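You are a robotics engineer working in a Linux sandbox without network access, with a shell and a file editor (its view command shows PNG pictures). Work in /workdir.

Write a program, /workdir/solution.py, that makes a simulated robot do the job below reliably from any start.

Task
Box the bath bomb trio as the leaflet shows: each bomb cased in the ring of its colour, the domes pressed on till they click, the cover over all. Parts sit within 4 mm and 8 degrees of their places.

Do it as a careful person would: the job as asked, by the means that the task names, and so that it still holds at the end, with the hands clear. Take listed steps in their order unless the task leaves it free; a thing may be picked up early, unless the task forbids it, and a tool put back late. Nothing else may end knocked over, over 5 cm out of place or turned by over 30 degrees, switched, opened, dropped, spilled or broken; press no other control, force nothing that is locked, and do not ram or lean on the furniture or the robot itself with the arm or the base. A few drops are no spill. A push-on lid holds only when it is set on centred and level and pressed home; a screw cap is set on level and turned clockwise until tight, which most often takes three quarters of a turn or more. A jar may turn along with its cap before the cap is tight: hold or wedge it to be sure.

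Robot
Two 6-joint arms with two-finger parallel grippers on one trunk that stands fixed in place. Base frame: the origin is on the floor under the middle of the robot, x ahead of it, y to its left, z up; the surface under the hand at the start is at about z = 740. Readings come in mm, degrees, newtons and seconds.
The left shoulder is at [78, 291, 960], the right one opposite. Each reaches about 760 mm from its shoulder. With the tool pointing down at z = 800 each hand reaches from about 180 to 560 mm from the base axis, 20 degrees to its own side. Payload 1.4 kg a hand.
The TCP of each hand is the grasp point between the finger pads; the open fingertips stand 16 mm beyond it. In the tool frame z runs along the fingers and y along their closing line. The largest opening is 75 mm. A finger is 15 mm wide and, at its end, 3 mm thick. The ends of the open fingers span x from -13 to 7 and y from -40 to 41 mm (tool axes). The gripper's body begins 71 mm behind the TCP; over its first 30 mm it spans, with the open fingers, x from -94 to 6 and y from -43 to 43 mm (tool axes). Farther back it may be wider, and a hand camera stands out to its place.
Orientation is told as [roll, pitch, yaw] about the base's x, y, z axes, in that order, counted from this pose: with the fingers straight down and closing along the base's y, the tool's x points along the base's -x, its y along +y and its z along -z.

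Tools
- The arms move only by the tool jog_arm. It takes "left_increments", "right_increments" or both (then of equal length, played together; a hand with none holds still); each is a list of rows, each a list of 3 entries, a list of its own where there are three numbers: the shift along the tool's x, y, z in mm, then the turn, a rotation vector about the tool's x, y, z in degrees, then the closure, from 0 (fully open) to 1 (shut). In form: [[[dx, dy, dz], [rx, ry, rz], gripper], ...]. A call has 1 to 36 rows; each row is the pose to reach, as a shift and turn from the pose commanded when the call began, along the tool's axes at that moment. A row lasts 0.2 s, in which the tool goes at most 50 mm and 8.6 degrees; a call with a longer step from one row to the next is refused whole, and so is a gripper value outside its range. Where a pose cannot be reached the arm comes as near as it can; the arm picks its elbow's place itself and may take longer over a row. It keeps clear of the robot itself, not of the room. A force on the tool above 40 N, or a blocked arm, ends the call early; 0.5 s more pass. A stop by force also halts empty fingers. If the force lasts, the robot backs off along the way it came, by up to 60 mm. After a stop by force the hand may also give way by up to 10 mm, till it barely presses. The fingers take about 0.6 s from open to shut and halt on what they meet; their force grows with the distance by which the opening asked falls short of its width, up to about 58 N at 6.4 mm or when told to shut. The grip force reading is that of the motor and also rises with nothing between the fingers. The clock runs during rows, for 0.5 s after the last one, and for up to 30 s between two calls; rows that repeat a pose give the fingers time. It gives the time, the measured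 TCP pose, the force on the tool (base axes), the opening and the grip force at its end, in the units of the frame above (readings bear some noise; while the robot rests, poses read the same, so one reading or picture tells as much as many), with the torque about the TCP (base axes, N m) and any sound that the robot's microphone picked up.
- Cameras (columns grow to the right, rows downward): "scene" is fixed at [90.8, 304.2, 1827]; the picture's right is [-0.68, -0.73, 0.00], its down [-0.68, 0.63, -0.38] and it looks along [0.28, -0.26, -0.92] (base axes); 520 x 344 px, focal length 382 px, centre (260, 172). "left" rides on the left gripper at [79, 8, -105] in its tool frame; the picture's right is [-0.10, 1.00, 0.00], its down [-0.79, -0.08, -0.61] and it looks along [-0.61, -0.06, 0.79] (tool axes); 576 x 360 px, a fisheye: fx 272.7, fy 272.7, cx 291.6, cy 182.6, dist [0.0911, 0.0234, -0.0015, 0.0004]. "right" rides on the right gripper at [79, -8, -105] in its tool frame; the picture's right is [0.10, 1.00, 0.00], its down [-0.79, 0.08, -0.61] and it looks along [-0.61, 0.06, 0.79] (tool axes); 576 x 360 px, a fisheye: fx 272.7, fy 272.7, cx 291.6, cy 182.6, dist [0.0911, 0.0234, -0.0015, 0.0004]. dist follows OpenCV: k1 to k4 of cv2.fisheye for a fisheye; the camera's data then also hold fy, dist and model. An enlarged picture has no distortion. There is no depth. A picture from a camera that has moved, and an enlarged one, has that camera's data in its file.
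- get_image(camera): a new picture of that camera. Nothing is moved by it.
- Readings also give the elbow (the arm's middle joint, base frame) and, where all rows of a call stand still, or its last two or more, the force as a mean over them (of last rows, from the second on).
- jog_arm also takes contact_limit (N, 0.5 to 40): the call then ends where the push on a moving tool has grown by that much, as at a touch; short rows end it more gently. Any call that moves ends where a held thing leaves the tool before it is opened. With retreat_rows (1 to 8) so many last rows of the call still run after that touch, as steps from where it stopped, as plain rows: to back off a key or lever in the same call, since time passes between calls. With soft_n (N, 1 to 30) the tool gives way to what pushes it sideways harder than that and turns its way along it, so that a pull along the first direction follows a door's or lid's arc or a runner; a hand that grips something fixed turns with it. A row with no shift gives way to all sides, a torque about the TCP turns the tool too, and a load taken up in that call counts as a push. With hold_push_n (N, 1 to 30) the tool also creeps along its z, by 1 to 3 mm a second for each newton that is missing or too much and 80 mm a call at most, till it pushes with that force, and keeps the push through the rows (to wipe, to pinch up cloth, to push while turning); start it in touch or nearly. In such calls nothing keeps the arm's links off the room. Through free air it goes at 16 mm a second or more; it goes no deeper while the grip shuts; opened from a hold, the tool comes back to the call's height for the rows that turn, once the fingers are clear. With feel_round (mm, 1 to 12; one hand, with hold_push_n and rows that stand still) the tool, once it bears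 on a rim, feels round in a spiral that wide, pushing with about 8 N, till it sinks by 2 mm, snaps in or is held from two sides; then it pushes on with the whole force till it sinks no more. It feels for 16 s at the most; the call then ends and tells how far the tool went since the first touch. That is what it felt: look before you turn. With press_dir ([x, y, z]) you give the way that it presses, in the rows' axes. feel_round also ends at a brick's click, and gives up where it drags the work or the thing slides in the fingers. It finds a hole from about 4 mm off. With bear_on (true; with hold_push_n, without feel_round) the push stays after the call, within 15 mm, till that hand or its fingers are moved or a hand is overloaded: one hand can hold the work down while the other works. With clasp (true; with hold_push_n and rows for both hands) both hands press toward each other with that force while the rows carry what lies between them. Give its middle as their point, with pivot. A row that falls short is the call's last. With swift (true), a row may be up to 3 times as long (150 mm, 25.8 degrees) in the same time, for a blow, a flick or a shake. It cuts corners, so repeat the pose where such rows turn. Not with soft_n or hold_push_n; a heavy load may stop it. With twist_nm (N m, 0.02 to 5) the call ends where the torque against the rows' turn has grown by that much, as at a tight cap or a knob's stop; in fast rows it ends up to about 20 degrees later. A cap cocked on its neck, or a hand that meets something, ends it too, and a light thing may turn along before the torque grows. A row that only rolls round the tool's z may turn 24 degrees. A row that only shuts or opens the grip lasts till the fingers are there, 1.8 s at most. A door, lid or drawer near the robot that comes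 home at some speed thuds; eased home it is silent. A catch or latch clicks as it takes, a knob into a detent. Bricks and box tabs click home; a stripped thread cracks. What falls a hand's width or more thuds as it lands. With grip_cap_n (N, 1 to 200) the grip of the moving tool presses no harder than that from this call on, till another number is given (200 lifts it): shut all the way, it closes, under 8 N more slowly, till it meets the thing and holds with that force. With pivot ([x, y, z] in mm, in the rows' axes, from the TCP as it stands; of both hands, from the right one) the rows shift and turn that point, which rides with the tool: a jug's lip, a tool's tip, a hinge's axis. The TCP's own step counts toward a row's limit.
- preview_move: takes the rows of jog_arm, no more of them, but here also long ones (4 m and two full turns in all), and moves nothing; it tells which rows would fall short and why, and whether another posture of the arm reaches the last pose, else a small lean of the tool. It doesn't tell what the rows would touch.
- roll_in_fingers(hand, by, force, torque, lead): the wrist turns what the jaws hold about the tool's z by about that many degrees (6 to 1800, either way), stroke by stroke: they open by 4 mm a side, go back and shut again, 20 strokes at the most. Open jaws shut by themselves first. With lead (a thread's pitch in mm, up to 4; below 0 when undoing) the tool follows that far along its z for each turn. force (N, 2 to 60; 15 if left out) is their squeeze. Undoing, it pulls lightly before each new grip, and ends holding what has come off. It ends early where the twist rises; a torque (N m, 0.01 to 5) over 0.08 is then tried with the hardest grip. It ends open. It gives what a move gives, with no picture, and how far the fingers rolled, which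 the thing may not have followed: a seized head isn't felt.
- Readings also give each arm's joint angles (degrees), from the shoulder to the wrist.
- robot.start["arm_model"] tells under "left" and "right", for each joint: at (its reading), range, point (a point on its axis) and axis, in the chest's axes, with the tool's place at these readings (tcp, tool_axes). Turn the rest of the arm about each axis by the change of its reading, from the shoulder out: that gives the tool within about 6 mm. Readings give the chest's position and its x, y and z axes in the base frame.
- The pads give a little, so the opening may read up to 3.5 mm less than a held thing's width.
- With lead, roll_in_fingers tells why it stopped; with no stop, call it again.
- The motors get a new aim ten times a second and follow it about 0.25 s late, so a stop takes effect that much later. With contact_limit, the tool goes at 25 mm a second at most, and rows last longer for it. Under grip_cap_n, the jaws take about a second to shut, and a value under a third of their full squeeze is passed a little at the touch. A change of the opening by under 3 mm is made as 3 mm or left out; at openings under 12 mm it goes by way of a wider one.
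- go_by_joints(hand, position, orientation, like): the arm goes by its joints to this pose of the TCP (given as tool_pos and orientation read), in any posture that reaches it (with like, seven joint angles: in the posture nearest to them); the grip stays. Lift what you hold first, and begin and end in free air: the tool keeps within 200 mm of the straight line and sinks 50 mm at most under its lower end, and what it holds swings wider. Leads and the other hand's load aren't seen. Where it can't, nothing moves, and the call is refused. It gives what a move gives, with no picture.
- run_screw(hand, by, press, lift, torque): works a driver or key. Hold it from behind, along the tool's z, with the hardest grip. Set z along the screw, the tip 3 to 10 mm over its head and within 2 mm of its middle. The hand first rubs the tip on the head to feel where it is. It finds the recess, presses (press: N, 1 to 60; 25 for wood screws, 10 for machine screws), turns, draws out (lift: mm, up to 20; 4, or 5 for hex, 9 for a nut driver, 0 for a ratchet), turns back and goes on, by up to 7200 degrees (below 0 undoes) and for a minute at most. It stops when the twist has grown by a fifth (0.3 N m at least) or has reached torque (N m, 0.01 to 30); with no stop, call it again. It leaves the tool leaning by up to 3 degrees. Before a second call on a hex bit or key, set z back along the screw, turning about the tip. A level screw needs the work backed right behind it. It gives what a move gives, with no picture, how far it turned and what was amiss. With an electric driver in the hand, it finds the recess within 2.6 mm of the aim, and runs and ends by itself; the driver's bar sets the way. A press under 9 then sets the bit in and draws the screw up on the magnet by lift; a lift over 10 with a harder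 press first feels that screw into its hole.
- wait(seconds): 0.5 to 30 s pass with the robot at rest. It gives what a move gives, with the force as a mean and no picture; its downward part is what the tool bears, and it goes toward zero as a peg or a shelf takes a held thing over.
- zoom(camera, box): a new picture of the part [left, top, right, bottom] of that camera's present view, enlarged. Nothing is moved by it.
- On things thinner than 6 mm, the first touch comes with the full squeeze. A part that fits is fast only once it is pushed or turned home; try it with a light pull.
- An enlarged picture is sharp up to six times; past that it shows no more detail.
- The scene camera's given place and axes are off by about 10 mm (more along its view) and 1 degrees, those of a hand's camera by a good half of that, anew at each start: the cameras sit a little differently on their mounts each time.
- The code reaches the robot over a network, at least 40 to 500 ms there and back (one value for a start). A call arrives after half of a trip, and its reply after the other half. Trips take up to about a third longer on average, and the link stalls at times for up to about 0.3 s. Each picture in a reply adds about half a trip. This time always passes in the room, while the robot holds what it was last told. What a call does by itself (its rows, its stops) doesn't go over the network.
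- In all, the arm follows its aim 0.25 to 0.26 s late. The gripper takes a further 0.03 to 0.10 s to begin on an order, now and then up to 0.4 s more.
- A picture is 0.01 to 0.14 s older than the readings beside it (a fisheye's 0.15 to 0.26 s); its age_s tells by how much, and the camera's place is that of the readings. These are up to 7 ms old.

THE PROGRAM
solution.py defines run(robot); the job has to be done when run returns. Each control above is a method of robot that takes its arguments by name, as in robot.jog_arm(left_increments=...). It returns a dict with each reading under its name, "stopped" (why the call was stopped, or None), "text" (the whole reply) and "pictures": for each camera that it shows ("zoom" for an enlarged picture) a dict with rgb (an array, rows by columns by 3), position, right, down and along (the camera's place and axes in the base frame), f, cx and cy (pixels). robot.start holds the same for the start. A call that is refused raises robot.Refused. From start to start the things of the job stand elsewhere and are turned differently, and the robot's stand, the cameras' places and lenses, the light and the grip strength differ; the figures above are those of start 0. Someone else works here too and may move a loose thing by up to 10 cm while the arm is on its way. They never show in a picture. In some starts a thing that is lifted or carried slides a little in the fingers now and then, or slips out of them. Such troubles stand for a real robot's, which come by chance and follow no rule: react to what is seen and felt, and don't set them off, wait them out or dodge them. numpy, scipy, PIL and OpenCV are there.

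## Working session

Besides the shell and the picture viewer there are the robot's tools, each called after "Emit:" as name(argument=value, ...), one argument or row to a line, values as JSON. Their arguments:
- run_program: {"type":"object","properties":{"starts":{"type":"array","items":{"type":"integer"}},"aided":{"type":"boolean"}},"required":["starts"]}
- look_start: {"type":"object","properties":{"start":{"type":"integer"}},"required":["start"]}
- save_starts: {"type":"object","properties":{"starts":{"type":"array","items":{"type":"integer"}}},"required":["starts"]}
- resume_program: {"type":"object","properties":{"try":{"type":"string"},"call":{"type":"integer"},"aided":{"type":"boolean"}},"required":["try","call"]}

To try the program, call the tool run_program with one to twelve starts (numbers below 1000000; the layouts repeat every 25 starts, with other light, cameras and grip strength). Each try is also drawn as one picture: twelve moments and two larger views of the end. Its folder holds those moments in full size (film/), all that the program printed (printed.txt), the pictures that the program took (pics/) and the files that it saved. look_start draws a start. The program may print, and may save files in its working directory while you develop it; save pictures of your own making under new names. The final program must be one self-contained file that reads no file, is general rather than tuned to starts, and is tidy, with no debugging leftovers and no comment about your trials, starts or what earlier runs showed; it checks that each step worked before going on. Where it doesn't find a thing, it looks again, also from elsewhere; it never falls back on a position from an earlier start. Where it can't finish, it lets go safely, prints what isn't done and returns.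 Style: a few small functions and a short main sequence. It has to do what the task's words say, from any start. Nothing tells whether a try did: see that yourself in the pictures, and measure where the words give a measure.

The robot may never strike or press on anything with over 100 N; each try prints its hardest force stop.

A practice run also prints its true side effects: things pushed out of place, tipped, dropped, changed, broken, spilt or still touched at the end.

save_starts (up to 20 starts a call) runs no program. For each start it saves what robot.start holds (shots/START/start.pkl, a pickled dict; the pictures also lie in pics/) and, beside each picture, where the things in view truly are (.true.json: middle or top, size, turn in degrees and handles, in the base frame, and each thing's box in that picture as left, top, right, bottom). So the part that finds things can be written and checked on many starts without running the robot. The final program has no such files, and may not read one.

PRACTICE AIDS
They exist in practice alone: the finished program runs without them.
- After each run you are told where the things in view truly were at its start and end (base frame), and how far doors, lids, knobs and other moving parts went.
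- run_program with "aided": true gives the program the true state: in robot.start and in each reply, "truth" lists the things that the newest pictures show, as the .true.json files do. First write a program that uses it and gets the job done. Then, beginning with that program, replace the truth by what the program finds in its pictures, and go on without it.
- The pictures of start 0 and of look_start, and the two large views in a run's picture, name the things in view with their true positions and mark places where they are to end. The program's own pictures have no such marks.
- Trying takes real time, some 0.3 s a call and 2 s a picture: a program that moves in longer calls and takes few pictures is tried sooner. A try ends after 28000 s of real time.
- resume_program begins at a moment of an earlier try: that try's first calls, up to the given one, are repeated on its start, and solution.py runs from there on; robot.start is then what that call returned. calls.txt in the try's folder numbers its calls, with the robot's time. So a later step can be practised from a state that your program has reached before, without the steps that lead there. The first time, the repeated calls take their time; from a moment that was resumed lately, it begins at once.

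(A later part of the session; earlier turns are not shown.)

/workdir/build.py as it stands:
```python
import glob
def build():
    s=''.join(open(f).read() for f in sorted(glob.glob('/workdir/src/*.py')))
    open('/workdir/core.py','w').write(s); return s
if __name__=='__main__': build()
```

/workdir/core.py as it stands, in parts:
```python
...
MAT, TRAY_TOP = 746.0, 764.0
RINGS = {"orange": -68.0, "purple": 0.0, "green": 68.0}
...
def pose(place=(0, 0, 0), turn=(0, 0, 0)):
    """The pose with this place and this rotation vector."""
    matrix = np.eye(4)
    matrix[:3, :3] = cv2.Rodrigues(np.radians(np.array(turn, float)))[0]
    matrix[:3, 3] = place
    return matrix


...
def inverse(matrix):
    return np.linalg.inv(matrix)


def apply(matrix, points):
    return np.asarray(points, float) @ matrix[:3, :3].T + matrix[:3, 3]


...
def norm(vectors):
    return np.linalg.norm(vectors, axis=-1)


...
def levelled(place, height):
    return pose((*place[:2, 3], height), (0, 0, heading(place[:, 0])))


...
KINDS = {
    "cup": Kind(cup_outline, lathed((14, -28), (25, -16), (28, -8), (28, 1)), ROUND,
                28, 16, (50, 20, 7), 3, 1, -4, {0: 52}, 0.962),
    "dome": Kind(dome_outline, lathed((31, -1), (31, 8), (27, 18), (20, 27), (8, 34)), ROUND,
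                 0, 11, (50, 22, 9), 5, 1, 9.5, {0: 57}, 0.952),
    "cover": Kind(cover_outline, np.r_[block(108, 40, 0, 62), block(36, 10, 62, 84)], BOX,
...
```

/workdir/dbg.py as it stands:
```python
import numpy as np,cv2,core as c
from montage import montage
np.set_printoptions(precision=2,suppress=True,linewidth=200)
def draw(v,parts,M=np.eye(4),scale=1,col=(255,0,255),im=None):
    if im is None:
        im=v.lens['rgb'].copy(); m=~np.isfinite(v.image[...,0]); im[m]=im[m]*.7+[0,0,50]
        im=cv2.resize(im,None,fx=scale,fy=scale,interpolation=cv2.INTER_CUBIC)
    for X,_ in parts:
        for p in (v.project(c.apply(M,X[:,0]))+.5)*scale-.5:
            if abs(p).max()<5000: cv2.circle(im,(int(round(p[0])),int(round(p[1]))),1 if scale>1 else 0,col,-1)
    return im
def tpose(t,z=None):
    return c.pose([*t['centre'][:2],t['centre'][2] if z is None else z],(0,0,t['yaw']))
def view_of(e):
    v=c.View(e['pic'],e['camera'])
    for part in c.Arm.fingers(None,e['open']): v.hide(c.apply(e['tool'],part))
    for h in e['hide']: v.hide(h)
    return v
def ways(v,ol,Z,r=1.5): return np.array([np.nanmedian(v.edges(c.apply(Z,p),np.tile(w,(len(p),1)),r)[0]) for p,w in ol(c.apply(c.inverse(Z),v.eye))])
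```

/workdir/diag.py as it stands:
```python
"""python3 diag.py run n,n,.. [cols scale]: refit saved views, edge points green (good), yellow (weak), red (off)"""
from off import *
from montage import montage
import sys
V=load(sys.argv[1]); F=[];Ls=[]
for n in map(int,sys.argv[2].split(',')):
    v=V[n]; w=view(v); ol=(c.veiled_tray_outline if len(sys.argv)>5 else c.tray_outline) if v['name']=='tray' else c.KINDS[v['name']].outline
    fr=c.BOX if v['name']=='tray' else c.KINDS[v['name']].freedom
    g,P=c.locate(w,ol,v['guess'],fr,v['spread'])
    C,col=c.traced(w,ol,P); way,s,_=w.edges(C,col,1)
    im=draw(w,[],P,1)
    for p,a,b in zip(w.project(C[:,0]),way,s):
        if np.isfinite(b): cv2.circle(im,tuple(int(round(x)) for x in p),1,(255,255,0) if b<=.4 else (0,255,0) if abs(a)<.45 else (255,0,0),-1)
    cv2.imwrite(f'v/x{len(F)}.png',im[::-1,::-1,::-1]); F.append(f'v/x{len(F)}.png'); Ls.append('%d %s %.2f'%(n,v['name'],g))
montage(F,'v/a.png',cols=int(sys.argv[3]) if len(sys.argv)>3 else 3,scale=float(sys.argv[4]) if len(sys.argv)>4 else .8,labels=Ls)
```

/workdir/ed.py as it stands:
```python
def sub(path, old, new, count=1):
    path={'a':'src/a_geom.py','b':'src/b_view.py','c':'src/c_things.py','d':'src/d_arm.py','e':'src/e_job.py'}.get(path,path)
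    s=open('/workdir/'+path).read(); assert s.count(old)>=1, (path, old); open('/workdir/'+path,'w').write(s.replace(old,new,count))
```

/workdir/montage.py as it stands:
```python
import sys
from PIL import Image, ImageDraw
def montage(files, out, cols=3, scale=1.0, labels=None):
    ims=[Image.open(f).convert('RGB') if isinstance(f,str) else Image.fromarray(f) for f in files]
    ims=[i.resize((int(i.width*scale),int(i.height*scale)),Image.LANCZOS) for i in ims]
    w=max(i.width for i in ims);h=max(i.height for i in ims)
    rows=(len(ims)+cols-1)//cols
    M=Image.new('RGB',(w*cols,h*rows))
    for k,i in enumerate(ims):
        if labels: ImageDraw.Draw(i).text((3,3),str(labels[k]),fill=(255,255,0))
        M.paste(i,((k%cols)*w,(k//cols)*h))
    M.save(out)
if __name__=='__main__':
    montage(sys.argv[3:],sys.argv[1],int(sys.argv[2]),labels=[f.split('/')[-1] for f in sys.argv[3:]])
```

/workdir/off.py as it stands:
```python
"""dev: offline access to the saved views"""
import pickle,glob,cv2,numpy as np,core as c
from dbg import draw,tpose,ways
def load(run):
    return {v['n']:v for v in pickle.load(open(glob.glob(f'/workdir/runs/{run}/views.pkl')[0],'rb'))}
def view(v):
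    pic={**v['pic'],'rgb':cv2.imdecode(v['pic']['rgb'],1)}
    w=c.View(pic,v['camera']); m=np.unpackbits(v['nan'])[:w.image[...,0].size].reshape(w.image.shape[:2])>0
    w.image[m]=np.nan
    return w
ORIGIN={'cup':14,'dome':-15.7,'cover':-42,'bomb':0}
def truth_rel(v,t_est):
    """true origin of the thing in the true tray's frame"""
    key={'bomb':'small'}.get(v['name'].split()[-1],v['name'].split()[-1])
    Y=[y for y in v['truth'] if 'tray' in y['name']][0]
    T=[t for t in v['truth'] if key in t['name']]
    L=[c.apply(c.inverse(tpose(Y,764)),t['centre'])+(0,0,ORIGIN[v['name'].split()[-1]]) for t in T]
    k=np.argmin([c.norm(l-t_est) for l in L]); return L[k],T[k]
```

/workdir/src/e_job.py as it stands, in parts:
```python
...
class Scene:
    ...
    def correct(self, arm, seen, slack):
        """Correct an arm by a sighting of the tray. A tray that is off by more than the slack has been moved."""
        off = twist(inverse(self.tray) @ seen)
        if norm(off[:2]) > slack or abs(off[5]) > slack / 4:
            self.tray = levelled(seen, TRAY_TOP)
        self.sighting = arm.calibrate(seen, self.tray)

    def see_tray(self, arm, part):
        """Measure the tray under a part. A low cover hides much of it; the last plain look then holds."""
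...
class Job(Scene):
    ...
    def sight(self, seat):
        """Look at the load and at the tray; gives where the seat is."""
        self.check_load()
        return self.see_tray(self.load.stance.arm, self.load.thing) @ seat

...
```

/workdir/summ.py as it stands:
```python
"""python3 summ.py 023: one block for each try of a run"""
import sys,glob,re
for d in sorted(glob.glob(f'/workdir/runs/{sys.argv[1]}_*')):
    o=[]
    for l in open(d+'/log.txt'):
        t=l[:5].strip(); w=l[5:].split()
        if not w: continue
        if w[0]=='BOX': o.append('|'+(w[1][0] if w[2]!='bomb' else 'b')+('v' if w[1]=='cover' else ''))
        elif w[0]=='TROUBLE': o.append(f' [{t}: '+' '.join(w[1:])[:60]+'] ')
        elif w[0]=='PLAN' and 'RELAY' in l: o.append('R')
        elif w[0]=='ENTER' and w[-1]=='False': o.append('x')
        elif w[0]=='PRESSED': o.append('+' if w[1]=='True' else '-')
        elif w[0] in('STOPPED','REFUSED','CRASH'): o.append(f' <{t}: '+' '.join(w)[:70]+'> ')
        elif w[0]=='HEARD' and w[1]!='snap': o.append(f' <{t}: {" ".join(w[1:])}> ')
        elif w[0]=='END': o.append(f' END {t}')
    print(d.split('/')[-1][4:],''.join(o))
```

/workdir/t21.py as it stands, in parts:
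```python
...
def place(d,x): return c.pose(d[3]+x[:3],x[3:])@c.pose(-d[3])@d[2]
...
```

```bash
cd /workdir; python3 summ.py 037; python3 marg.py 037 | sed 's/np.float64//g' | cut -c1-220; grep -n -B9 -A1 TROUBLE runs/037_start115/log.txt | cut -c1-160
```

```text
start113 |c|c|cR|b|b|b|d+|d+|d+|cvR END 1134
start115 |c|cR|c|b|b|b|d+|d+|d [726: the tray isn't seen where it was] |d [796: the tray isn't seen where it was] |d+|cv END 1016
start116 |c|c|c|b|b|b|d+|d+|d+|cv END 854
start117 |c|c|c|b|b|b|d+|d+|d+|cv END 821
start118 |c|c [283: the cup isn't seen where it should be] |c|cRR|b|b|b|d+|d+|d+|cvxxx [1444: the cover doesn't go in] |cv END 1564
start119 |c|c|cR|b|b|b|d+|d+|d+|cv END 1117
start120 |c [171: the right arm fell short] |cR|c|c|b|b|b|d+|d+|d [959: the hand doesn't get to the dome] |d+|cv END 1240
start121 |c|c [234: the cup isn't seen where it should be] |c|c|b|b|b|d+|d+|d+|cv END 1013
start122 |c|cR|cR|b|bR|b|d+|d+|d+|cv END 1069
start123 |c|c|c|b|b|b|d+|d+|d+|cvR END 930
start124 |c|c|cR|b|b|b|d+|dR+|d <953: STOPPED stopped in row 3 (left hand): the arm was blocked (hand on som> +|cvR END 1106
start127 |c|c|c|b|b|b|d+|d+|d+|cvR END 1031
('bomb', 'held') 168 median 1.0 [(0.58, '127', '119'), (0.64, '122', '135'), (0.66, '118', '136'), (0.66, '127', '132'), (0.7, '124', '140')]
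('bomb', 'loose') 116 median 1.0 [(0.93, '113', '133'), (0.93, '118', '146'), (0.94, '120', '122'), (0.94, '122', '123'), (0.94, '122', '144')]
('bomb', 'sits') 36 median 0.78 [(0.66, '122', '154'), (0.72, '116', '99'), (0.72, '120', '103'), (0.72, '124', '116'), (0.74, '113', '117')]
('cover', 'held') 114 median 0.9 [(0.71, '116', '201'), (0.72, '116', '199'), (0.72, '127', '219'), (0.73, '116', '195'), (0.74, '116', '197')]
('cover', 'loose') 56 median 0.9 [(0.63, '116', '189'), (0.68, '113', '205'), (0.68, '116', '188'), (0.7, '113', '204'), (0.7, '116', '190')]
('cover', 'sits') 12 median 0.96 [(0.87, '116', '205'), (0.94, '115', '217'), (0.94, '124', '241'), (0.95, '113', '223'), (0.95, '123', '208')]
('cup', 'held') 205 median 0.88 [(0.67, '122', '60'), (0.69, '118', '80'), (0.69, '118', '82'), (0.7, '118', '84'), (0.7, '119', '57')]
('cup', 'loose') 145 median 0.91 [(0.04, '121', '54'), (0.13, '118', '66'), (0.64, '113', '89'), (0.65, '113', '90'), (0.74, '118', '89')]
('cup', 'sits') 36 median 0.95 [(0.86, '122', '66'), (0.87, '123', '70'), (0.89, '118', '110'), (0.9, '122', '106'), (0.9, '123', '56')]
('dome', 'held') 201 median 0.82 [(0.7, '120', '185'), (0.73, '123', '134'), (0.73, '123', '170'), (0.73, '123', '176'), (0.74, '123', '132')]
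('dome', 'loose') 182 median 0.79 [(0.56, '117', '159'), (0.56, '123', '142'), (0.57, '120', '180'), (0.58, '115', '146'), (0.58, '122', '171')]
('dome', 'sits') 72 median 0.77 [(0.48, '115', '147'), (0.6, '123', '143'), (0.65, '117', '160'), (0.66, '122', '172'), (0.67, '122', '169')]
('tray', 'bomb') 203 median 1.0 [(0.64, '115', '88'), (0.77, '120', '126'), (0.77, '121', '94'), (0.78, '119', '90'), (0.8, '113', '123')]
('tray', 'cover') 110 median 0.91 [(0.28, '116', '206'), (0.32, '116', '204'), (0.36, '123', '207'), (0.36, '124', '240'), (0.38, '124', '232')]
('tray', 'cup') 199 median 1.0 [(0.92, '118', '87'), (0.96, '124', '96'), (0.97, '118', '81'), (0.98, '113', '99'), (0.98, '118', '83')]
('tray', 'dome') 275 median 1.0 [(0.55, '115', '171'), (0.55, '115', '177'), (0.69, '115', '153'), (0.72, '118', '202'), (0.73, '120', '186')]
Counter({(17, 'True'): 21, (21, 'True'): 14, (12, 'True'): 1})
cup [((1.5), (0.0), '122'), ((1.6), (0.1), '123'), ((1.9), (0.1), '113')] [((1.3), (0.1), '124'), ((0.4), (0.1), '127'), ((1.2), (0.2), '120')]
bomb [((3.1), (0.4), '122'), ((3.4), (0.5), '123'), ((5.0), (0.4), '115')] [((0.7), (0.9), '113'), ((1.3), (0.9), '123'), ((1.4), (1.0), '116')]
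dome [((2.4), (0.6), '127'), ((2.4), (0.8), '115'), ((2.5), (3.8), '115')] [((1.3), (1.1), '117'), ((0.8), (1.3), '118'), ((2.5), (3.8), '115')]
cover [((2.2), (0.3), '121'), ((2.2), (2.3), '120'), ((2.5), (0.6), '124')] [((1.4), (1.5), '113'), ((1.6), (1.9), '122'), ((2.2), (2.3), '120')]
294- 694    166 read_tray 1.00 (337.0 49.7 764.0|-0.0 -0.0|-126.8) d(0.1 -0.7 0.0)  T(342, 35, 755) t0 y-125
295- 694  SEAT dome (1.4 0.1 -0.2|0.8 -0.1) True
296- 694 BOX dome green call 468 cpu 56 drag [[[0.2, 0.0], [-0.0, -0.2], [0.0, 0.2]], [[0.4, 0.0], [0.2, -0.3], [-0.0, 0.0]]]
297- 694  PLAN r r226 lean15 swing-29 c0.2 w57 -> r r378 lean15 swing0 c0.0 w57 
298- 703    167 meas_dome 0.77 (285.5 -364.0 752.7|-0.7 2.0) d(10.2 -3.0 8.3)  T(296, -373, 762) t0
299- 706    168 meas_dome 0.83 (285.2 -364.0 752.4|-0.4 1.9) d(-0.2 -0.2 -0.3)  T(296, -373, 762) t0
300- 710    169 meas_dome 0.80 (285.5 -364.2 752.0|-0.3 1.8) d(0.3 0.1 -0.4)  T(296, -373, 762) t0
301- 716    170 meas_dome 0.79 (288.2 -362.9 785.3|-1.0 1.8) d(-0.7 0.1 1.1) op55.7 T(299, -373, 794) t1
302- 726    171 read_tray 0.55 (337.8 49.6 764.0|-0.1 -0.1|-126.8) d(-0.3 0.0 -0.0)  T(342, 35, 755) t0 y-125
303: 726  TROUBLE the tray isn't seen where it was
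304- 742      MOVE r to [-16.  17. 143.  10.  96.  26.] by [ 0.4  6.3  2.1 -8.3  0.1  0.3] off [-0.  -1.  -0.3  1.8  0.2 -0.1] [-3. -0.  4.]
305- 742   release at (364.0 204.2 -11.7|-1.7 -0.9)
306- 761    172 read_tray 0.98 (334.4 50.5 766.0|-0.0 -1.2|-126.9) d(-0.6 0.0 2.0)  T(342, 35, 755) t0 y-125
307- 761 BOX dome green call 502 cpu 59 drag [[[0.2, 0.0], [-0.0, -0.2], [0.0, 0.2]], [[0.4, 0.0], [0.2, -0.3], [-0.0, 0.0]]]
308- 761  PLAN r r231 lean20 swing-29 c1.0 w57 -> r r378 lean20 swing0 c1.0 w57 
309- 773    173 meas_dome 0.77 (283.2 -364.3 752.8|-0.6 1.9) d(0.4 0.4 0.5)  T(293, -374, 762) t0
310- 775    174 meas_dome 0.82 (283.0 -364.9 752.1|-0.5 1.9) d(0.3 -0.6 -0.7)  T(293, -374, 762) t0
311- 780    175 meas_dome 0.81 (282.9 -365.1 752.0|-0.2 1.7) d(0.1 -0.2 -0.1)  T(293, -374, 762) t0
312- 785    176 meas_dome 0.80 (285.1 -364.8 785.7|-1.7 2.4) d(-0.7 0.1 1.2) op55.5 T(296, -376, 794) t1
313- 796    177 read_tray 0.55 (338.0 49.5 763.8|-0.1 -0.0|-126.8) d(-0.3 0.2 -0.2)  T(342, 35, 755) t0 y-125
314: 796  TROUBLE the tray isn't seen where it was
315- 811      MOVE r to [-15.  15. 147.   5.  99.  29.] by [-0.1  6.4  2.2 -8.6  0.1  0.2] off [-0.1 -0.8 -0.4  1.9  0.1 -0.2] [-3. -0.  3.]
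```

```bash
cd /workdir && grep -n -B12 -A4 TROUBLE runs/037_start120/log.txt | cut -c1-170; echo; awk '/BOX cover/{p=1} p' runs/037_start118/log.txt | grep -v settle | cut -c1-150 | head -120
```

```text
41- 136     35 iden_dome 0.09 (308.4 273.9 738.3|2.5 -2.9) d(1.3 21.4 -7.7)  T(249, -130, 762) t0
42- 150     36 iden_cup 0.38 (219.8 -580.9 794.7|-4.0 2.0) d(-2.4 4.0 20.7)  T(220, -18, 760) t0
43- 150     37 iden_dome 0.64 (223.2 -596.6 755.0|-0.0 4.6) d(-2.8 3.7 9.0)  T(201, -573, 756) t0
44- 150     38 iden_cup 0.45 (308.9 -378.1 793.9|3.2 3.0) d(-5.6 -2.8 19.9)  T(220, -18, 760) t0
45- 150     39 iden_dome 0.78 (321.5 -375.6 754.5|0.2 2.5) d(-4.8 -3.1 8.5)  T(309, -355, 762) t0
46- 157     40 iden_cover 0.95 (475.4 -508.3 755.6|-0.7 1.5|67.1) d(-0.6 6.8 9.6)  T(452, -498, 788) t0 y65
47- 157     41 iden_cover 0.16 (498.2 -519.4 736.2|1.0 0.8|156.2) d(-18.5 3.3 -9.8)  T(452, -498, 788) t0 y65
48- 157  LOOSE ora[238 248] pur[248 119] gre[293  20] cup[221 -32] cup[468 167] cup[515 254] dom[ 247 -146] dom[ 223 -597] dom[ 322 -376] cov[ 475 -508]
49- 157  PLAN r r312 lean10 swing0 c5.6 w52 -> r r400 lean10 swing0 c0.3 w52 
50- 169     42 meas_cup 0.95 (208.4 -36.0 774.0|0.8 -0.3) d(-10.1 8.8 -2.0)  T(220, -18, 760) t0
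51- 171    TEXT right hand out of reach, approached as far as the arm can: row 2 (row 2: the arm would meet the robot's body; short by 10.0 mm and 0.0 degrees)
52- 171      MOVE r to [ 61.  23. 118.  28.  90.   2.] by [ 1.2  3.3  5.6 -9.  -0.6  1.5] off [-0.7 -2.7 -3.8  6.7  0.5 -1.2] [ 7.  1. 28.]
53: 171  TROUBLE the right arm fell short
54- 183     43 read_tray 1.00 (370.6 -113.3 763.7|0.3 0.0|-87.4) d(-0.7 0.6 -0.3)  T(376, -105, 755) t0 y-90
55- 183 BOX cup orange call 99 cpu 24 drag [[[0.0, 0.0], [0.0, 0.0], [0.0, 0.0]], [[0.0, 0.0], [0.0, 0.0], [0.0, 0.0]]]
56- 183  PLAN l r367 lean35 swing-74 c12.7 w52 -> l r403 lean35 swing0 c3.1 w52 RELAY (410.0 100.0 774.0|0.0 0.0|-29.7)
57- 202     44 meas_cup 0.96 (217.1 -34.5 773.4|0.4 0.6) d(-7.8 4.3 -0.5)  T(220, -18, 760) t0
--
330- 937      settle [-3.3  0.6  4.5] 0.0 step [ 1.15 -1.7   0.19  0.  ] got [0.05 0.12 0.08 0.08] e-0.1
331- 939      settle [-3.3  0.9  4.5] 0.1 step [ 1.14 -1.69  0.28  0.  ] got [ 0.01 -0.    0.01  0.03] e-0.0
332- 941      settle [-3.2  0.5  4.5] -0.0 step [ 1.14 -1.68  0.17  0.  ] got [ 0.    0.01 -0.02 -0.06] e-0.0
333- 943      settle [-3.2  0.7  4.5] 0.1 step [ 1.14 -1.68  0.24  0.  ] got [ 0.01 -0.01  0.03  0.09] e-0.0
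334- 945      settle [-3.1  0.7  4.5] -0.0 step [ 1.14 -1.65  0.23  0.  ] got [ 0.03  0.1  -0.11 -0.1 ] e-0.1
335- 945    178 meas_dome 0.74 (226.1 -581.3 738.5|-0.4 -0.6) d(0.0 0.3 0.2)  T(201, -573, 756) t0
336- 949      settle [-3.   0.3  4.4] -0.0 step [ 1.11 -1.6   0.09  0.  ] got [ 0.18 -0.01 -0.1  -0.05] e-0.1
337- 951      settle [-2.9  0.3  4.1] -0.1 step [ 1.03 -1.51  0.11  0.  ] got [0. 0. 0. 0.] e0.0
338- 953      settle [-2.9  0.3  4.1] -0.1 step [ 1.03 -1.51  0.11  0.  ] got [-0.02 -0.01 -0.   -0.01] e0.0
339- 955      settle [-3.   0.8  4.1] 0.0 step [ 1.03 -1.54  0.26  0.  ] got [ 0.01  0.01 -0.01 -0.03] e-0.0
340- 957      settle [-2.9  0.7  4.1] 0.0 step [ 1.03 -1.53  0.22  0.  ] got [0.08 0.1  0.08 0.05] e-0.1
341- 959      settle [-2.9  0.8  4. ] 0.0 step [ 1.   -1.49  0.27  0.  ] got [ 0.01 -0.    0.01  0.03] e-0.0
342: 959  TROUBLE the hand doesn't get to the dome
343- 976    179 read_tray 0.99 (369.7 -112.6 763.3|-0.4 0.1|-87.1) d(0.7 1.7 -0.7)  T(376, -105, 755) t0 y-90
344- 976 BOX dome green call 535 cpu 59 drag [[[0.3, 0.1], [0.2, -0.1], [0.1, 0.1]], [[0.2, 0.6], [0.6, -0.4], [0.0, 0.6]]]
345- 976  PLAN r r326 lean20 swing44 c1.1 w57 -> r r337 lean20 swing60 c2.0 w57 
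346- 988    180 meas_dome 0.57 (227.6 -580.8 736.0|-0.7 -0.3) d(1.4 0.8 -2.4)  T(201, -573, 756) t0

1273 BOX cover purple call 650 cpu 71 drag [[[0.3, 0.0], [0.2, -0.1], [-0.1, -0.4]], [[0.3, 0.1], [0.1, -0.2], [-0.0, 0.1]]]
1273  PLAN r r583 lean30 swing3 c4.3 w71 -> r r481 lean30 swing-45 c7.5 w71 
1284    218 meas_cover 0.96 (639.0 -334.7 745.5|0.5 -0.8|-90.2) d(-6.3 -2.6 -1.1)  T(651, -334, 788) t0 y-90
1288    219 meas_cover 0.94 (638.8 -334.2 745.1|0.1 -0.7|-90.3) d(-0.4 -0.3 -0.4)  T(651, -334, 788) t0 y-90
1301    220 meas_cover 0.88 (638.8 -334.0 744.5|-0.2 -0.6|-90.3) d(-0.2 0.1 -0.7)  T(651, -334, 788) t0 y-90
1307    221 meas_cover 0.90 (633.9 -335.0 765.9|1.2 -0.6|-90.4) d(-0.3 -0.5 -0.1) op71.1 T(647, -334, 809) t1 y-90
1320    222 meas_cover 0.88 (487.9 -81.7 823.5|0.3 -0.1|-108.5) d(-0.3 1.0 -0.5) op71.1 T(499, -83, 865) t1 y-108 rel(4.1 0.3)
1320    223 read_tray 0.64 (488.9 -77.5 765.5|0.1 -0.1|-108.8) d(-3.3 -1.4 1.5)  T(500, -79, 755) t0 y-108
1324    224 meas_cover 0.88 (488.4 -81.6 811.4|0.6 0.1|-108.9) d(0.1 -0.2 0.1) op71.1 T(500, -82, 853) t1 y-108 rel(2.9 0.9)
1324    225 read_tray 0.70 (488.7 -77.7 764.9|0.1 -0.1|-108.8) d(-3.1 -1.5 0.9)  T(500, -79, 755) t0 y-108
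1329    226 meas_cover 0.89 (488.8 -81.1 779.3|0.4 -0.1|-108.8) d(-0.3 -0.1 -3.6) op71.1 T(500, -82, 821) t1 y-108 rel(2.9 0.9)
1329    227 read_tray 0.65 (488.7 -77.5 764.7|-0.3 -0.1|-108.7) d(-3.3 -1.5 0.7)  T(500, -79, 755) t0 y-108
1333    228 meas_cover 0.91 (487.4 -82.4 768.0|0.7 0.2|-108.7) d(0.2 -1.1 0.5) op71.1 T(500, -83, 809) t1 y-108 rel(3.8 1.2)
1333    229 read_tray 0.72 (488.6 -77.9 764.9|-0.6 -0.1|-108.8) d(-2.9 -1.6 0.9)  T(500, -79, 755) t0 y-108
1349    230 meas_cover 0.91 (491.5 -80.3 768.7|-0.0 -0.2|-108.7) d(0.0 -0.1 -0.0) op71.1 T(504, -81, 810) t0 y-108 rel(0.7 4.4)
1349    231 read_tray 0.67 (488.5 -77.9 764.7|-0.7 -0.1|-108.7) d(-2.9 -1.6 0.7)  T(500, -79, 755) t0 y-108
1361    232 meas_cover 0.91 (490.5 -80.4 769.1|0.1 0.1|-108.6) d(-0.0 -0.1 0.0) op71.1 T(503, -82, 810) t0 y-108 rel(1.9 3.8)
1361    233 read_tray 0.63 (488.3 -77.1 765.1|-0.5 -0.1|-108.6) d(-3.5 -2.0 1.1)  T(500, -79, 755) t0 y-108
1361   over [ 1.5  0.8  5.4 -0.1]
1371   sunk [ 0.2  0.3  0.7 -0.1] False
1371   ENTER cover False
1371    234 meas_cover 0.92 (489.7 -80.8 764.4|0.0 0.2|-108.6) d(-0.2 0.5 0.0) op71.1 T(502, -82, 807) t0 y-108 rel(2.2 2.8)
1371    235 read_tray 0.63 (488.0 -77.2 763.8|-0.3 -0.1|-108.7) d(-3.3 -2.3 -0.2)  T(500, -79, 755) t0 y-108
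1388    236 meas_cover 0.91 (489.0 -80.0 765.4|0.3 -0.1|-108.6) d(-0.0 -0.0 0.0) op71.1 T(501, -81, 807) t0 y-108 rel(1.6 1.6)
1388    237 read_tray 0.74 (488.5 -77.5 765.0|-0.8 -0.0|-108.7) d(-3.2 -1.7 1.0)  T(500, -79, 755) t0 y-108
1398    238 meas_cover 0.91 (489.7 -81.0 765.5|0.0 0.2|-108.6) d(0.0 0.0 0.0) op71.1 T(502, -82, 807) t0 y-108 rel(2.2 2.8)
1398    239 read_tray 0.69 (488.6 -77.2 764.9|-0.8 -0.0|-108.7) d(-3.5 -1.7 0.9)  T(500, -79, 755) t0 y-108
1398   over [ 1.6  0.6  1.8 -0.1]
1408   sunk [ 2.   0.5  0.7 -0.1] False
1408   ENTER cover False
1408    240 meas_cover 0.91 (490.1 -81.1 764.4|0.1 0.2|-108.6) d(-0.0 0.1 -0.0) op71.1 T(502, -82, 807) t0 y-108 rel(2.5 1.9)
1408    241 read_tray 0.68 (488.6 -77.7 763.9|-0.3 -0.2|-108.7) d(-3.1 -1.6 -0.1)  T(501, -79, 755) t0 y-108
1424    242 meas_cover 0.91 (489.7 -80.4 765.3|0.2 0.0|-108.6) d(0.0 -0.1 0.0) op71.1 T(502, -81, 807) t0 y-108 rel(1.6 1.6)
1424    243 read_tray 0.73 (488.5 -77.6 764.9|-0.7 0.0|-108.7) d(-3.2 -1.7 0.9)  T(501, -79, 755) t0 y-108
1434    244 meas_cover 0.91 (490.3 -79.6 765.3|0.0 -0.1|-108.6) d(-0.0 -0.0 -0.0) op71.1 T(503, -81, 807) t0 y-108 rel(1.3 2.5)
1434    245 read_tray 0.73 (488.5 -77.3 764.7|-0.3 -0.2|-108.7) d(-3.4 -1.8 0.7)  T(501, -79, 755) t0 y-108
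1434   over [ 0.5  1.   1.7 -0. ]
1444   sunk [ 1.6 -0.3 -0.5 -0.3] False
1444   ENTER cover False
1444  TROUBLE the cover doesn't go in
1455      MOVE r to [-3. 59. 33. 54. 89. -2.] by [-34.7  23.3 -40.3   6.3 -23.1 -48.9] off [-0.   1.8 -1.5  1.8  0.1 -0.1] [ -4.  -0. -11.]
1461   release at (191.5 223.7 -19.7|0.5 -0.2)
1476    246 read_tray 0.95 (488.7 -78.4 764.7|0.2 -0.2|-108.9) d(-0.2 -5.5 0.7)  T(501, -79, 755) t0 y-108
1476 BOX cover purple call 758 cpu 79 drag [[[0.3, 0.0], [0.2, -0.1], [-0.1, -0.4]], [[0.3, -0.2], [-0.1, 0.1], [-0.2, 0.2]]]
1476  PLAN r r580 lean30 swing2 c6.2 w71 -> r r481 lean30 swing-45 c11.9 w71 
1485    247 meas_cover 0.97 (638.2 -335.7 744.2|0.7 -0.6|-90.3) d(1.7 -1.8 -0.1)  T(652, -333, 788) t0 y-90
1488    248 meas_cover 0.94 (638.6 -335.2 743.8|0.1 -0.5|-90.4) d(-0.5 0.3 -0.4)  T(652, -333, 788) t0 y-90
1497    249 meas_cover 0.89 (639.3 -335.0 743.4|-0.2 -0.4|-90.4) d(-0.2 0.7 -0.4)  T(653, -333, 788) t0 y-90
1503    250 meas_cover 0.90 (635.7 -335.7 769.7|0.9 -0.5|-90.4) d(-0.3 -0.6 -0.2) op71.1 T(649, -334, 814) t1 y-90
1516    251 meas_cover 0.88 (487.7 -83.2 825.5|0.1 0.3|-108.3) d(-0.3 1.0 -0.5) op71.1 T(498, -83, 867) t1 y-108 rel(4.7 -1.6)
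1516    252 read_tray 0.64 (489.1 -78.7 765.5|0.2 -0.0|-108.9) d(-2.3 -0.7 1.5)  T(501, -79, 755) t0 y-108
1520    253 meas_cover 0.88 (486.5 -80.3 812.7|0.7 -0.1|-108.9) d(0.0 -0.0 0.1) op71.1 T(497, -81, 855) t1 y-109 rel(3.1 -3.2)
1520    254 read_tray 0.85 (489.0 -78.2 765.2|0.1 0.1|-108.8) d(-2.8 -1.0 1.2)  T(501, -79, 755) t0 y-108
1525    255 meas_cover 0.90 (486.8 -81.3 782.7|0.5 0.2|-108.9) d(0.2 -0.2 0.1) op71.1 T(498, -81, 825) t1 y-108 rel(2.8 -2.2)
1525    256 read_tray 0.71 (488.8 -78.2 764.7|-0.0 -0.2|-108.7) d(-2.7 -1.3 0.7)  T(501, -79, 755) t0 y-108
1529    257 meas_cover 0.90 (485.9 -81.3 768.4|0.8 0.1|-109.0) d(0.1 -1.3 0.6) op71.1 T(498, -81, 810) t1 y-108 rel(2.8 -2.2)
1529    258 read_tray 0.82 (489.0 -78.8 764.8|-0.9 0.2|-108.8) d(-2.1 -0.9 0.8)  T(501, -79, 755) t0 y-108
1536    259 meas_cover 0.91 (490.0 -79.1 769.6|-0.1 -0.1|-109.0) d(0.0 0.1 -0.0) op71.1 T(502, -80, 811) t0 y-109 rel(0.6 1.3)
1536    260 read_tray 0.72 (488.7 -77.7 764.9|-0.5 0.1|-108.7) d(-3.1 -1.5 0.9)  T(501, -79, 755) t0 y-108
1536   over [ 1.2  0.8  5.2 -0.1]
1544   sunk [-1.   0.7 -6.7  0. ] True
1544   ENTER cover True
1544    261 meas_cover 0.90 (488.2 -79.0 757.8|0.6 -0.0|-108.8) d(-0.2 0.4 0.1) op71.1 T(501, -79, 799) t1 y-108 rel(0.0 -0.0)
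1544    262 read_tray 0.79 (488.8 -78.6 764.8|-0.6 0.0|-108.7) d(-2.3 -1.1 0.8)  T(501, -79, 755) t0 y-108
1548   release at (-2.1 -0.5 -11.3|0.1 0.1)
1554    263 meas_cover 0.96 (489.2 -79.1 753.0|0.2 -0.1|-108.9) d(0.1 -0.1 -2.7)  T(501, -79, 794) t0 y-108 rel(0.0 -0.0)
1554    264 read_tray 0.82 (489.0 -78.5 764.8|0.0 -0.1|-108.8) d(-2.4 -1.0 0.8)  T(501, -79, 755) t0 y-108
1554  SEAT cover (-0.9 0.1 0.6|0.0 -0.0|-0.0) True
1564 END cpu 83
```

```bash
cd /workdir && cat > t54.py <<'EOF'
from off import *
import glob,collections
R=[]
for r in sorted(x for k in('031','032','036','037') for x in glob.glob(f'runs/{k}_*')):
    V=load(r[5:]); o=[]
    for n,v in V.items():
        if v['name']=='tray' and n-1 in V and V[n-1]['name']=='cover' and V[n-1]['held']:
            C=V[n-1]; Y=[t for t in C['truth'] if 'tray' in t['name']]; T=[t for t in C['truth'] if 'cover' in t['name']]
            if not Y or not T: continue
            est=c.apply(c.inverse(c.levelled(v['P'],v['P'][2,3])),c.apply(C['P'],(0,0,42))); true=c.apply(c.inverse(tpose(Y[0],764)),T[0]['centre'])
            h=est[2]-42; e=c.norm((est-true)[:2]); R.append((h,v['g'],e,r[5:],n))
            if len(o)<6: o.append('%d:%.2f/%.1f'%(h,v['g'],e))
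    print(r[5:],' '.join(o))
A=np.array([x[:3] for x in R])
for lo,hi in((40,99),(10,40),(-20,10)):
    for a,b in((0,.4),(.4,.5),(.5,.6),(.6,.7),(.7,.85),(.85,1.1)):
        m=(A[:,0]>lo)&(A[:,0]<=hi)&(A[:,1]>a)&(A[:,1]<=b)
        if m.any(): print(lo,hi,a,b,m.sum(),np.percentile(A[m,2],[50,90,100]).round(1))
EOF
python3 t54.py; python3 diag.py 037_start115 171,177,147,88 2 1.0
```

```text
031_start36 53:1.00/1.3 42:1.00/1.1 13:1.00/0.7 0:0.56/0.5 1:0.54/0.7 -7:0.44/0.8
031_start37 53:0.80/0.4 42:0.88/1.1 11:0.38/0.9 0:0.52/1.6 5:0.80/1.4 6:0.68/5.1
031_start38 58:0.99/0.5 42:1.00/0.3 10:1.00/0.3 1:1.00/0.6 1:1.00/0.9 -7:1.00/0.4
031_start43 61:1.00/1.2 45:0.85/0.9 16:0.96/0.3 2:0.96/0.5 4:0.92/0.3 3:0.94/0.5
031_start45 
031_start49 
032_start27 10:0.84/3.1 52:0.96/1.4 43:1.00/0.6 13:0.97/0.7 3:0.96/0.4 4:0.96/0.6
032_start30 60:1.00/1.5 45:0.94/0.7 21:0.99/1.0 8:0.98/0.1 5:0.96/0.9 -4:0.97/0.7
032_start32 60:1.00/1.5 47:1.00/1.2 17:1.00/0.7 2:0.94/0.5 3:0.56/0.8 -2:0.46/0.5
032_start35 62:0.83/0.6 47:0.90/1.1 16:0.90/0.7 2:0.42/0.5 2:0.40/1.1 -4:0.40/0.9
032_start45 8:0.82/3.7 59:0.97/0.6 47:0.95/0.6 17:1.00/1.0 2:0.98/0.3 3:0.36/0.9
032_start47 55:0.84/1.4 40:0.93/1.6 12:0.85/1.2 0:0.87/1.1 2:0.78/1.0 -7:0.83/1.0
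032_start49 56:1.00/0.7 43:0.99/0.4 11:1.00/0.5 0:0.95/0.6 4:1.00/0.5 -3:0.48/0.5
036_start100 63:1.00/0.5 44:0.99/0.4 16:0.94/0.7 0:0.34/0.7 2:0.42/0.4 -5:0.36/0.3
036_start101 60:1.00/1.3 44:0.99/1.1 11:0.96/1.4 -1:0.42/0.7 1:0.84/0.6 5:0.83/0.3
036_start102 47:0.95/1.5 43:1.00/1.8 15:0.84/1.3 1:0.83/0.4 4:0.79/1.0 4:0.75/0.6
036_start103 58:1.00/1.3 46:1.00/0.8 20:0.94/0.6 5:0.62/0.4 5:0.40/0.6 -4:0.32/0.2
036_start105 63:0.74/2.1 45:1.00/1.8 15:0.92/0.8 1:0.92/1.2 3:0.91/1.0 3:0.93/0.2
036_start107 57:0.98/1.0 41:1.00/0.5 14:1.00/0.6 0:0.42/0.7 2:0.52/0.3 -9:0.40/1.1
036_start108 58:0.90/2.2 43:0.99/1.5 15:0.99/0.8 4:0.50/0.7 4:0.97/0.2 4:0.97/0.1
036_start110 57:0.91/0.7 43:0.96/0.6 17:0.93/0.7 2:0.52/0.2 2:0.56/0.6 -4:0.40/0.8
036_start111 56:1.00/0.6 45:0.99/0.2 14:1.00/0.4 1:1.00/0.7 2:0.60/0.3 -5:0.44/0.4
036_start112 47:0.78/1.3 56:0.93/2.0 16:0.98/0.1 1:0.26/0.5 1:0.26/0.3 -8:0.16/0.5
037_start113 61:0.96/1.3 41:0.93/2.1 12:0.95/0.3 -1:1.00/0.3 5:0.95/0.3 -6:0.97/1.1
037_start115 61:1.00/1.0 45:0.99/0.6 15:0.99/0.6 1:0.54/0.5 2:0.58/0.6 2:0.56/0.8
037_start116 61:1.00/1.3 40:1.00/1.8 13:0.97/1.2 6:0.94/1.2 4:0.89/0.9 -6:0.32/0.4
037_start117 57:0.99/1.7 42:1.00/1.6 13:1.00/1.5 1:1.00/1.4 2:1.00/1.3 2:1.00/0.6
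037_start118 58:0.64/0.4 46:0.70/0.8 14:0.65/0.8 3:0.72/0.8 3:0.67/1.1 3:0.63/0.8
037_start119 60:0.99/1.2 44:1.00/0.8 13:1.00/1.5 0:1.00/1.1 3:0.99/0.8 3:1.00/1.0
037_start120 60:0.90/2.0 46:0.95/1.8 14:0.89/0.2 0:0.97/0.2 1:0.91/0.5 1:0.94/0.8
037_start121 60:0.96/1.1 44:0.96/0.9 16:0.96/0.4 1:0.42/0.4 1:0.86/0.9 1:0.46/0.6
037_start122 73:0.89/2.9 42:0.91/1.0 15:0.88/1.4 0:0.90/0.8 5:0.84/1.3 5:0.88/0.7
037_start123 63:0.91/1.3 44:1.00/1.0 11:0.98/0.6 1:0.44/0.6 1:1.00/0.8 2:0.68/0.4
037_start124 55:1.00/1.2 43:0.98/1.2 12:0.98/0.2 0:0.38/0.8 -1:0.38/0.5 4:0.70/0.8
037_start127 67:0.91/1.1 30:0.95/1.1 13:0.95/1.3 0:0.96/0.7 4:0.95/0.7 4:0.95/0.7
40 99 0.6 0.7 3 [0.8 1.5 1.7]
40 99 0.7 0.85 7 [1.3 2.  2.1]
40 99 0.85 1.1 57 [1.1 1.8 2.9]
10 40 0 0.4 1 [0.9 0.9 0.9]
10 40 0.6 0.7 1 [0.8 0.8 0.8]
10 40 0.7 0.85 3 [1.8 2.9 3.1]
10 40 0.85 1.1 31 [0.7 1.4 1.5]
-20 10 0 0.4 24 [0.6 1.1 1.3]
-20 10 0.4 0.5 14 [0.6 0.8 1.3]
-20 10 0.5 0.6 11 [0.6 0.8 1.6]
-20 10 0.6 0.7 10 [0.8 1.6 5.1]
-20 10 0.7 0.85 18 [0.7 1.3 3.7]
-20 10 0.85 1.1 56 [0.7 1.1 1.4]
```

View /workdir/v/a.png

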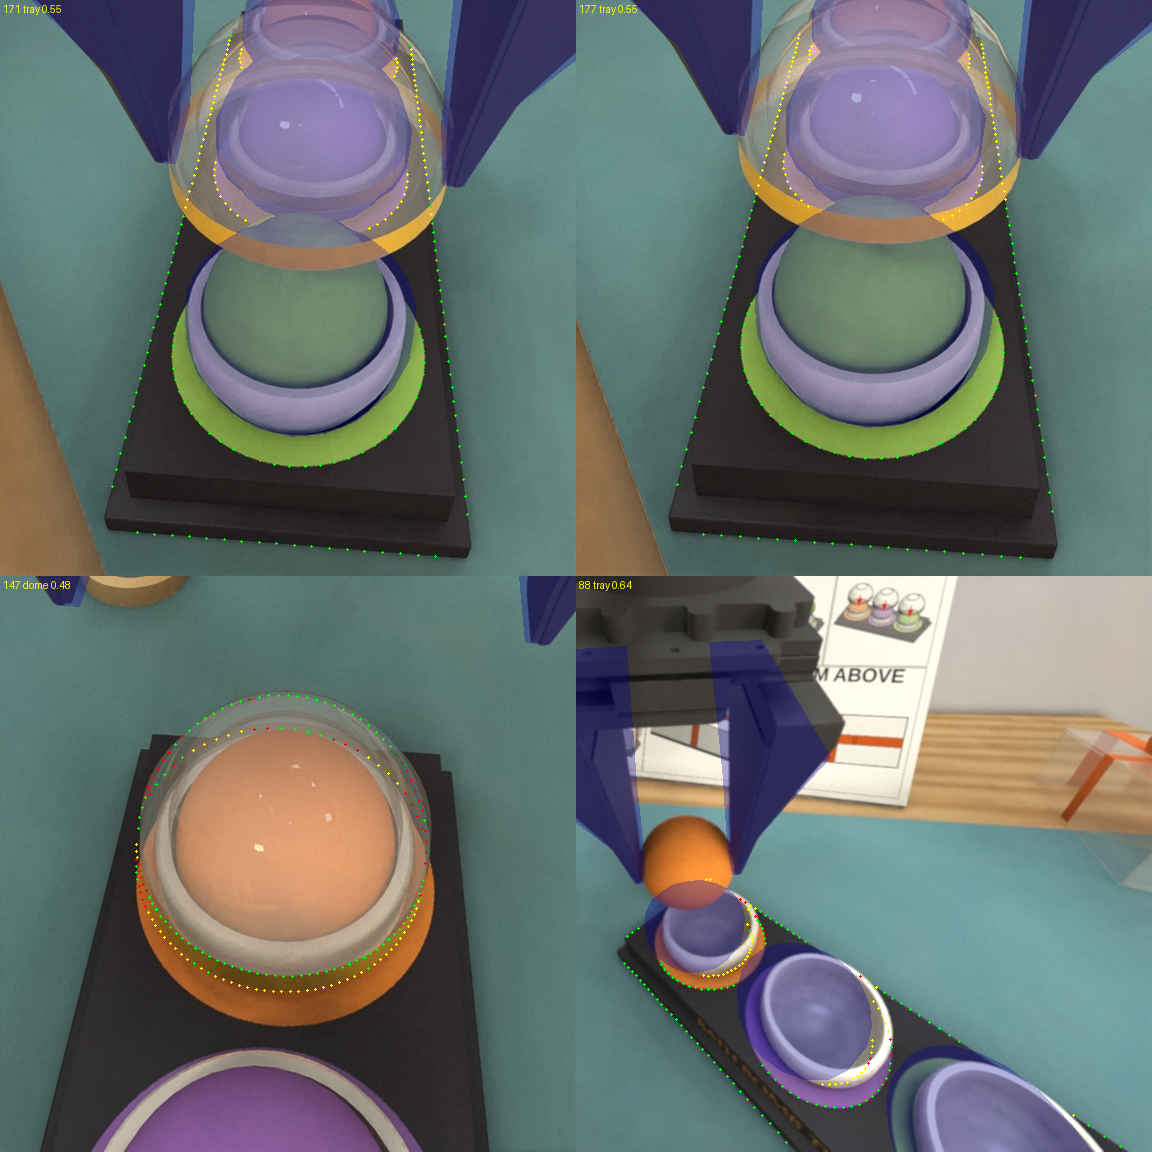

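```bash
cd /workdir && grep -n -A10 "def see_tray" src/e_job.py
```

```text
112:    def see_tray(self, arm, part):
113-        """Measure the tray under a part. A low cover hides much of it; the last plain look then holds."""
114-        score, seen = self.read_tray(arm, self.tray, 9, [*self.things(), part])
115-        if score > (0.85 if part.name == "cover" else 0.6):
116-            self.correct(arm, seen, 15)
117-        elif part.name != "cover" or score < 0.5 and part.place[2, 3] > TRAY_TOP + 55:
118-            raise Trouble("the tray isn't seen where it was")
119-        return self.sighting
120-
121-    def seek_tray(self):
122-        for arm in self.tour(self.tray):
```

```bash
cd /workdir && python3 - <<'EOF'
from ed import sub
sub('e','''        if score > (0.85 if part.name == "cover" else 0.6):
            self.correct(arm, seen, 15)
        elif part.name != "cover" or score < 0.5 and part.place[2, 3] > TRAY_TOP + 55:
''','''        hidden = part.name == "cover" and part.place[2, 3] < TRAY_TOP + 35
        if score > (0.85 if hidden else 0.55):
            self.correct(arm, seen, 15)
        elif not hidden:
''')
sub('e','''        middle, height = self.see_tray(arm, self.load.thing) @ pose((RINGS[ring], 0, 0)), KINDS["cup"].seat
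''','''        middle, height = self.sight(pose((RINGS[ring], 0, 0))), KINDS["cup"].seat
''')
sub('e','thing.missed > 1','thing.missed > 2')
EOF
python3 build.py && sed -n '/def sight/,/def bring/p' src/e_job.py; grep -n -B16 -A14 "settle \[-3.3  0.6  4.5\]" runs/037_start120/log.txt | cut -c1-170 | head -34; grep -h "TEXT" runs/037_*/log.txt | grep -v "taken\|joints allow" | cut -c1-200
```

```text
    def sight(self, seat):
        """Look at the load and at the tray; gives where the seat is."""
        self.check_load()
        return self.see_tray(self.load.stance.arm, self.load.thing) @ seat

    def over_cup(self, arm, seat, ring):
        """The seat, shifted as its cup stands: that has some play in its ring."""
        middle, height = self.sight(pose((RINGS[ring], 0, 0))), KINDS["cup"].seat
        view, reaches = arm.look(apply(middle, lathed((33, 0), (28, height)))), (3, 2, 1.5, 1, 1)
        middle = fit(view, ring_outline, middle, (3, 3, 3, *[0.01] * 3), reaches)[1]
        score, cup = fit(view, cup_outline, raised(middle, height), (3, 3, *[0.01] * 4), reaches)
        if score < 0.3:
            if self.load.thing.name != "dome" or self.failures > 1:
                self.unbox(ring)
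            raise Trouble("the cup isn't seen in its ring")
        return pose((inverse(middle) @ cup)[:3, 3] * (1, 1, 0)) @ seat

    def enter(self, seat):
        """Line the load up just over its seat and dip it in. Tells whether it went in."""
        arm, load, kind = self.load.stance.arm, self.load, self.load.thing.kind
        for _ in range(4):
            entry = raised(self.sight(seat), kind.entry)
            if not arm.settle(load.held, entry, 4, turn=0.3 if kind.freedom is BOX else 5):
                break
        return arm.sink(load.held, entry, min(4, kind.entry - kind.release))

    def put(self, stance, ring):
        """Bring the load over its seat, line it up by sight, lower it and let go."""
        arm, load, kind = stance.arm, self.load, self.load.thing.kind
        seat = inverse(self.tray) @ stance.place
        self.travel(arm, raised(stance.place @ inverse(load.held), kind.stops[0]), load.thing)
        if load.thing.name not in ("cup", "cover") and not self.clicked():
            seat = self.over_cup(arm, seat, ring)
        for height in kind.stops[1:]:
            arm.move(raised(self.sight(seat) @ inverse(load.held), height), 60)
        outward = inverse(self.tray)[:3, :3] @ spin("z", arm.bearing(stance.place))[:3, 0]
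        if not any(self.enter(pose(shift * outward) @ seat) for shift in (0, -1, 1)):
            raise Trouble(f"the {load.thing.name} doesn't go in")
        if kind.entry - kind.release > 4:
            arm.move(raised(self.sight(seat) @ inverse(load.held), kind.release), 25)
        self.let_go()
        load.thing.place = raised(load.thing.place, -kind.release)

    def bring(self, thing, seat, ring):
314- 892  SEAT dome (-0.5 -1.1 -0.2|-0.6 -0.5) True
315- 892 BOX dome green call 493 cpu 56 drag [[[0.3, 0.1], [0.2, -0.1], [0.1, 0.1]], [[0.1, 0.0], [0.1, -0.2], [-0.0, 0.2]]]
316- 892  PLAN r r338 lean20 swing31 c0.4 w57 -> r r337 lean20 swing45 c1.2 w57 
317- 906    174 meas_dome 0.65 (227.2 -581.8 737.2|-0.8 0.1) d(-5.0 15.8 -16.5)  T(201, -573, 756) t0
318- 909    175 meas_dome 0.74 (226.5 -581.0 738.4|-0.4 -0.6) d(-1.0 0.4 1.2)  T(201, -573, 756) t0
319- 914      settle [-0.8 -0.4 -2.3] 0.1 step [-0.5   0.19 -0.16  0.  ] got [-0.29  0.48 -0.15  0.03] e-0.1
320- 917      MOVE r to [-65.  21. 136.   4.  81. -33.] by [-0.1  4.8  0.2 -4.6 -0.1 -0. ] off [-0.1 -1.2  0.1  1.6 -0.1 -0.1] [-2.  3.  5.]
321- 917    176 meas_dome 0.73 (226.1 -581.2 738.4|-0.3 -0.6) d(-0.3 -0.4 -0.1)  T(201, -573, 756) t0
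322- 920      settle [-3.4  0.1  4.7] -0.0 step [ 1.19 -1.75  0.05  0.  ] got [ 0.09 -0.05 -0.03 -0.08] e-0.0
323- 923      settle [-3.3  0.2  4.7] 0.1 step [ 1.18 -1.72  0.06  0.  ] got [-0.04 -0.14 -0.05  0.04] e0.1
324- 925      settle [-3.2 -0.   4.6] -0.0 step [ 1.19 -1.72 -0.    0.  ] got [ 0.02 -0.02 -0.01 -0.02] e0.0
325- 927      settle [-3.3  0.4  4.6] 0.1 step [ 1.16 -1.7   0.14  0.  ] got [0.05 0.12 0.08 0.05] e-0.1
326- 929      settle [-3.2  0.1  4.5] -0.0 step [ 1.16 -1.69  0.02  0.  ] got [ 0.   -0.03 -0.15 -0.02] e0.0
327- 931      settle [-3.1 -0.2  4.6] -0.1 step [ 1.16 -1.67 -0.05  0.  ] got [ 0.03 -0.02  0.01  0.02] e-0.0
328- 931    177 meas_dome 0.73 (225.9 -581.5 738.3|-0.4 -0.5) d(0.0 -0.3 -0.1)  T(201, -573, 756) t0
329- 935      settle [-3.2  0.2  4.5] -0.1 step [ 1.15 -1.68  0.07  0.  ] got [ 0.11 -0.11 -0.03 -0.1 ] e0.0
330: 937      settle [-3.3  0.6  4.5] 0.0 step [ 1.15 -1.7   0.19  0.  ] got [0.05 0.12 0.08 0.08] e-0.1
331- 939      settle [-3.3  0.9  4.5] 0.1 step [ 1.14 -1.69  0.28  0.  ] got [ 0.01 -0.    0.01  0.03] e-0.0
332- 941      settle [-3.2  0.5  4.5] -0.0 step [ 1.14 -1.68  0.17  0.  ] got [ 0.    0.01 -0.02 -0.06] e-0.0
333- 943      settle [-3.2  0.7  4.5] 0.1 step [ 1.14 -1.68  0.24  0.  ] got [ 0.01 -0.01  0.03  0.09] e-0.0
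334- 945      settle [-3.1  0.7  4.5] -0.0 step [ 1.14 -1.65  0.23  0.  ] got [ 0.03  0.1  -0.11 -0.1 ] e-0.1
335- 945    178 meas_dome 0.74 (226.1 -581.3 738.5|-0.4 -0.6) d(0.0 0.3 0.2)  T(201, -573, 756) t0
336- 949      settle [-3.   0.3  4.4] -0.0 step [ 1.11 -1.6   0.09  0.  ] got [ 0.18 -0.01 -0.1  -0.05] e-0.1
337- 951      settle [-2.9  0.3  4.1] -0.1 step [ 1.03 -1.51  0.11  0.  ] got [0. 0. 0. 0.] e0.0
338- 953      settle [-2.9  0.3  4.1] -0.1 step [ 1.03 -1.51  0.11  0.  ] got [-0.02 -0.01 -0.   -0.01] e0.0
339- 955      settle [-3.   0.8  4.1] 0.0 step [ 1.03 -1.54  0.26  0.  ] got [ 0.01  0.01 -0.01 -0.03] e-0.0
340- 957      settle [-2.9  0.7  4.1] 0.0 step [ 1.03 -1.53  0.22  0.  ] got [0.08 0.1  0.08 0.05] e-0.1
341- 959      settle [-2.9  0.8  4. ] 0.0 step [ 1.   -1.49  0.27  0.  ] got [ 0.01 -0.    0.01  0.03] e-0.0
342- 959  TROUBLE the hand doesn't get to the dome
343- 976    179 read_tray 0.99 (369.7 -112.6 763.3|-0.4 0.1|-87.1) d(0.7 1.7 -0.7)  T(376, -105, 755) t0 y-90
344- 976 BOX dome green call 535 cpu 59 drag [[[0.3, 0.1], [0.2, -0.1], [0.1, 0.1]], [[0.2, 0.6], [0.6, -0.4], [0.0, 0.6]]]
 171    TEXT right hand out of reach, approached as far as the arm can: row 2 (row 2: the arm would meet the robot's body; short by 10.0 mm and 0.0 degrees)
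 953    TEXT stops so far: 1
 953    TEXT stopped in row 3 (left hand): the arm was blocked (hand on something outside); the commanded pose is now the measured one
```

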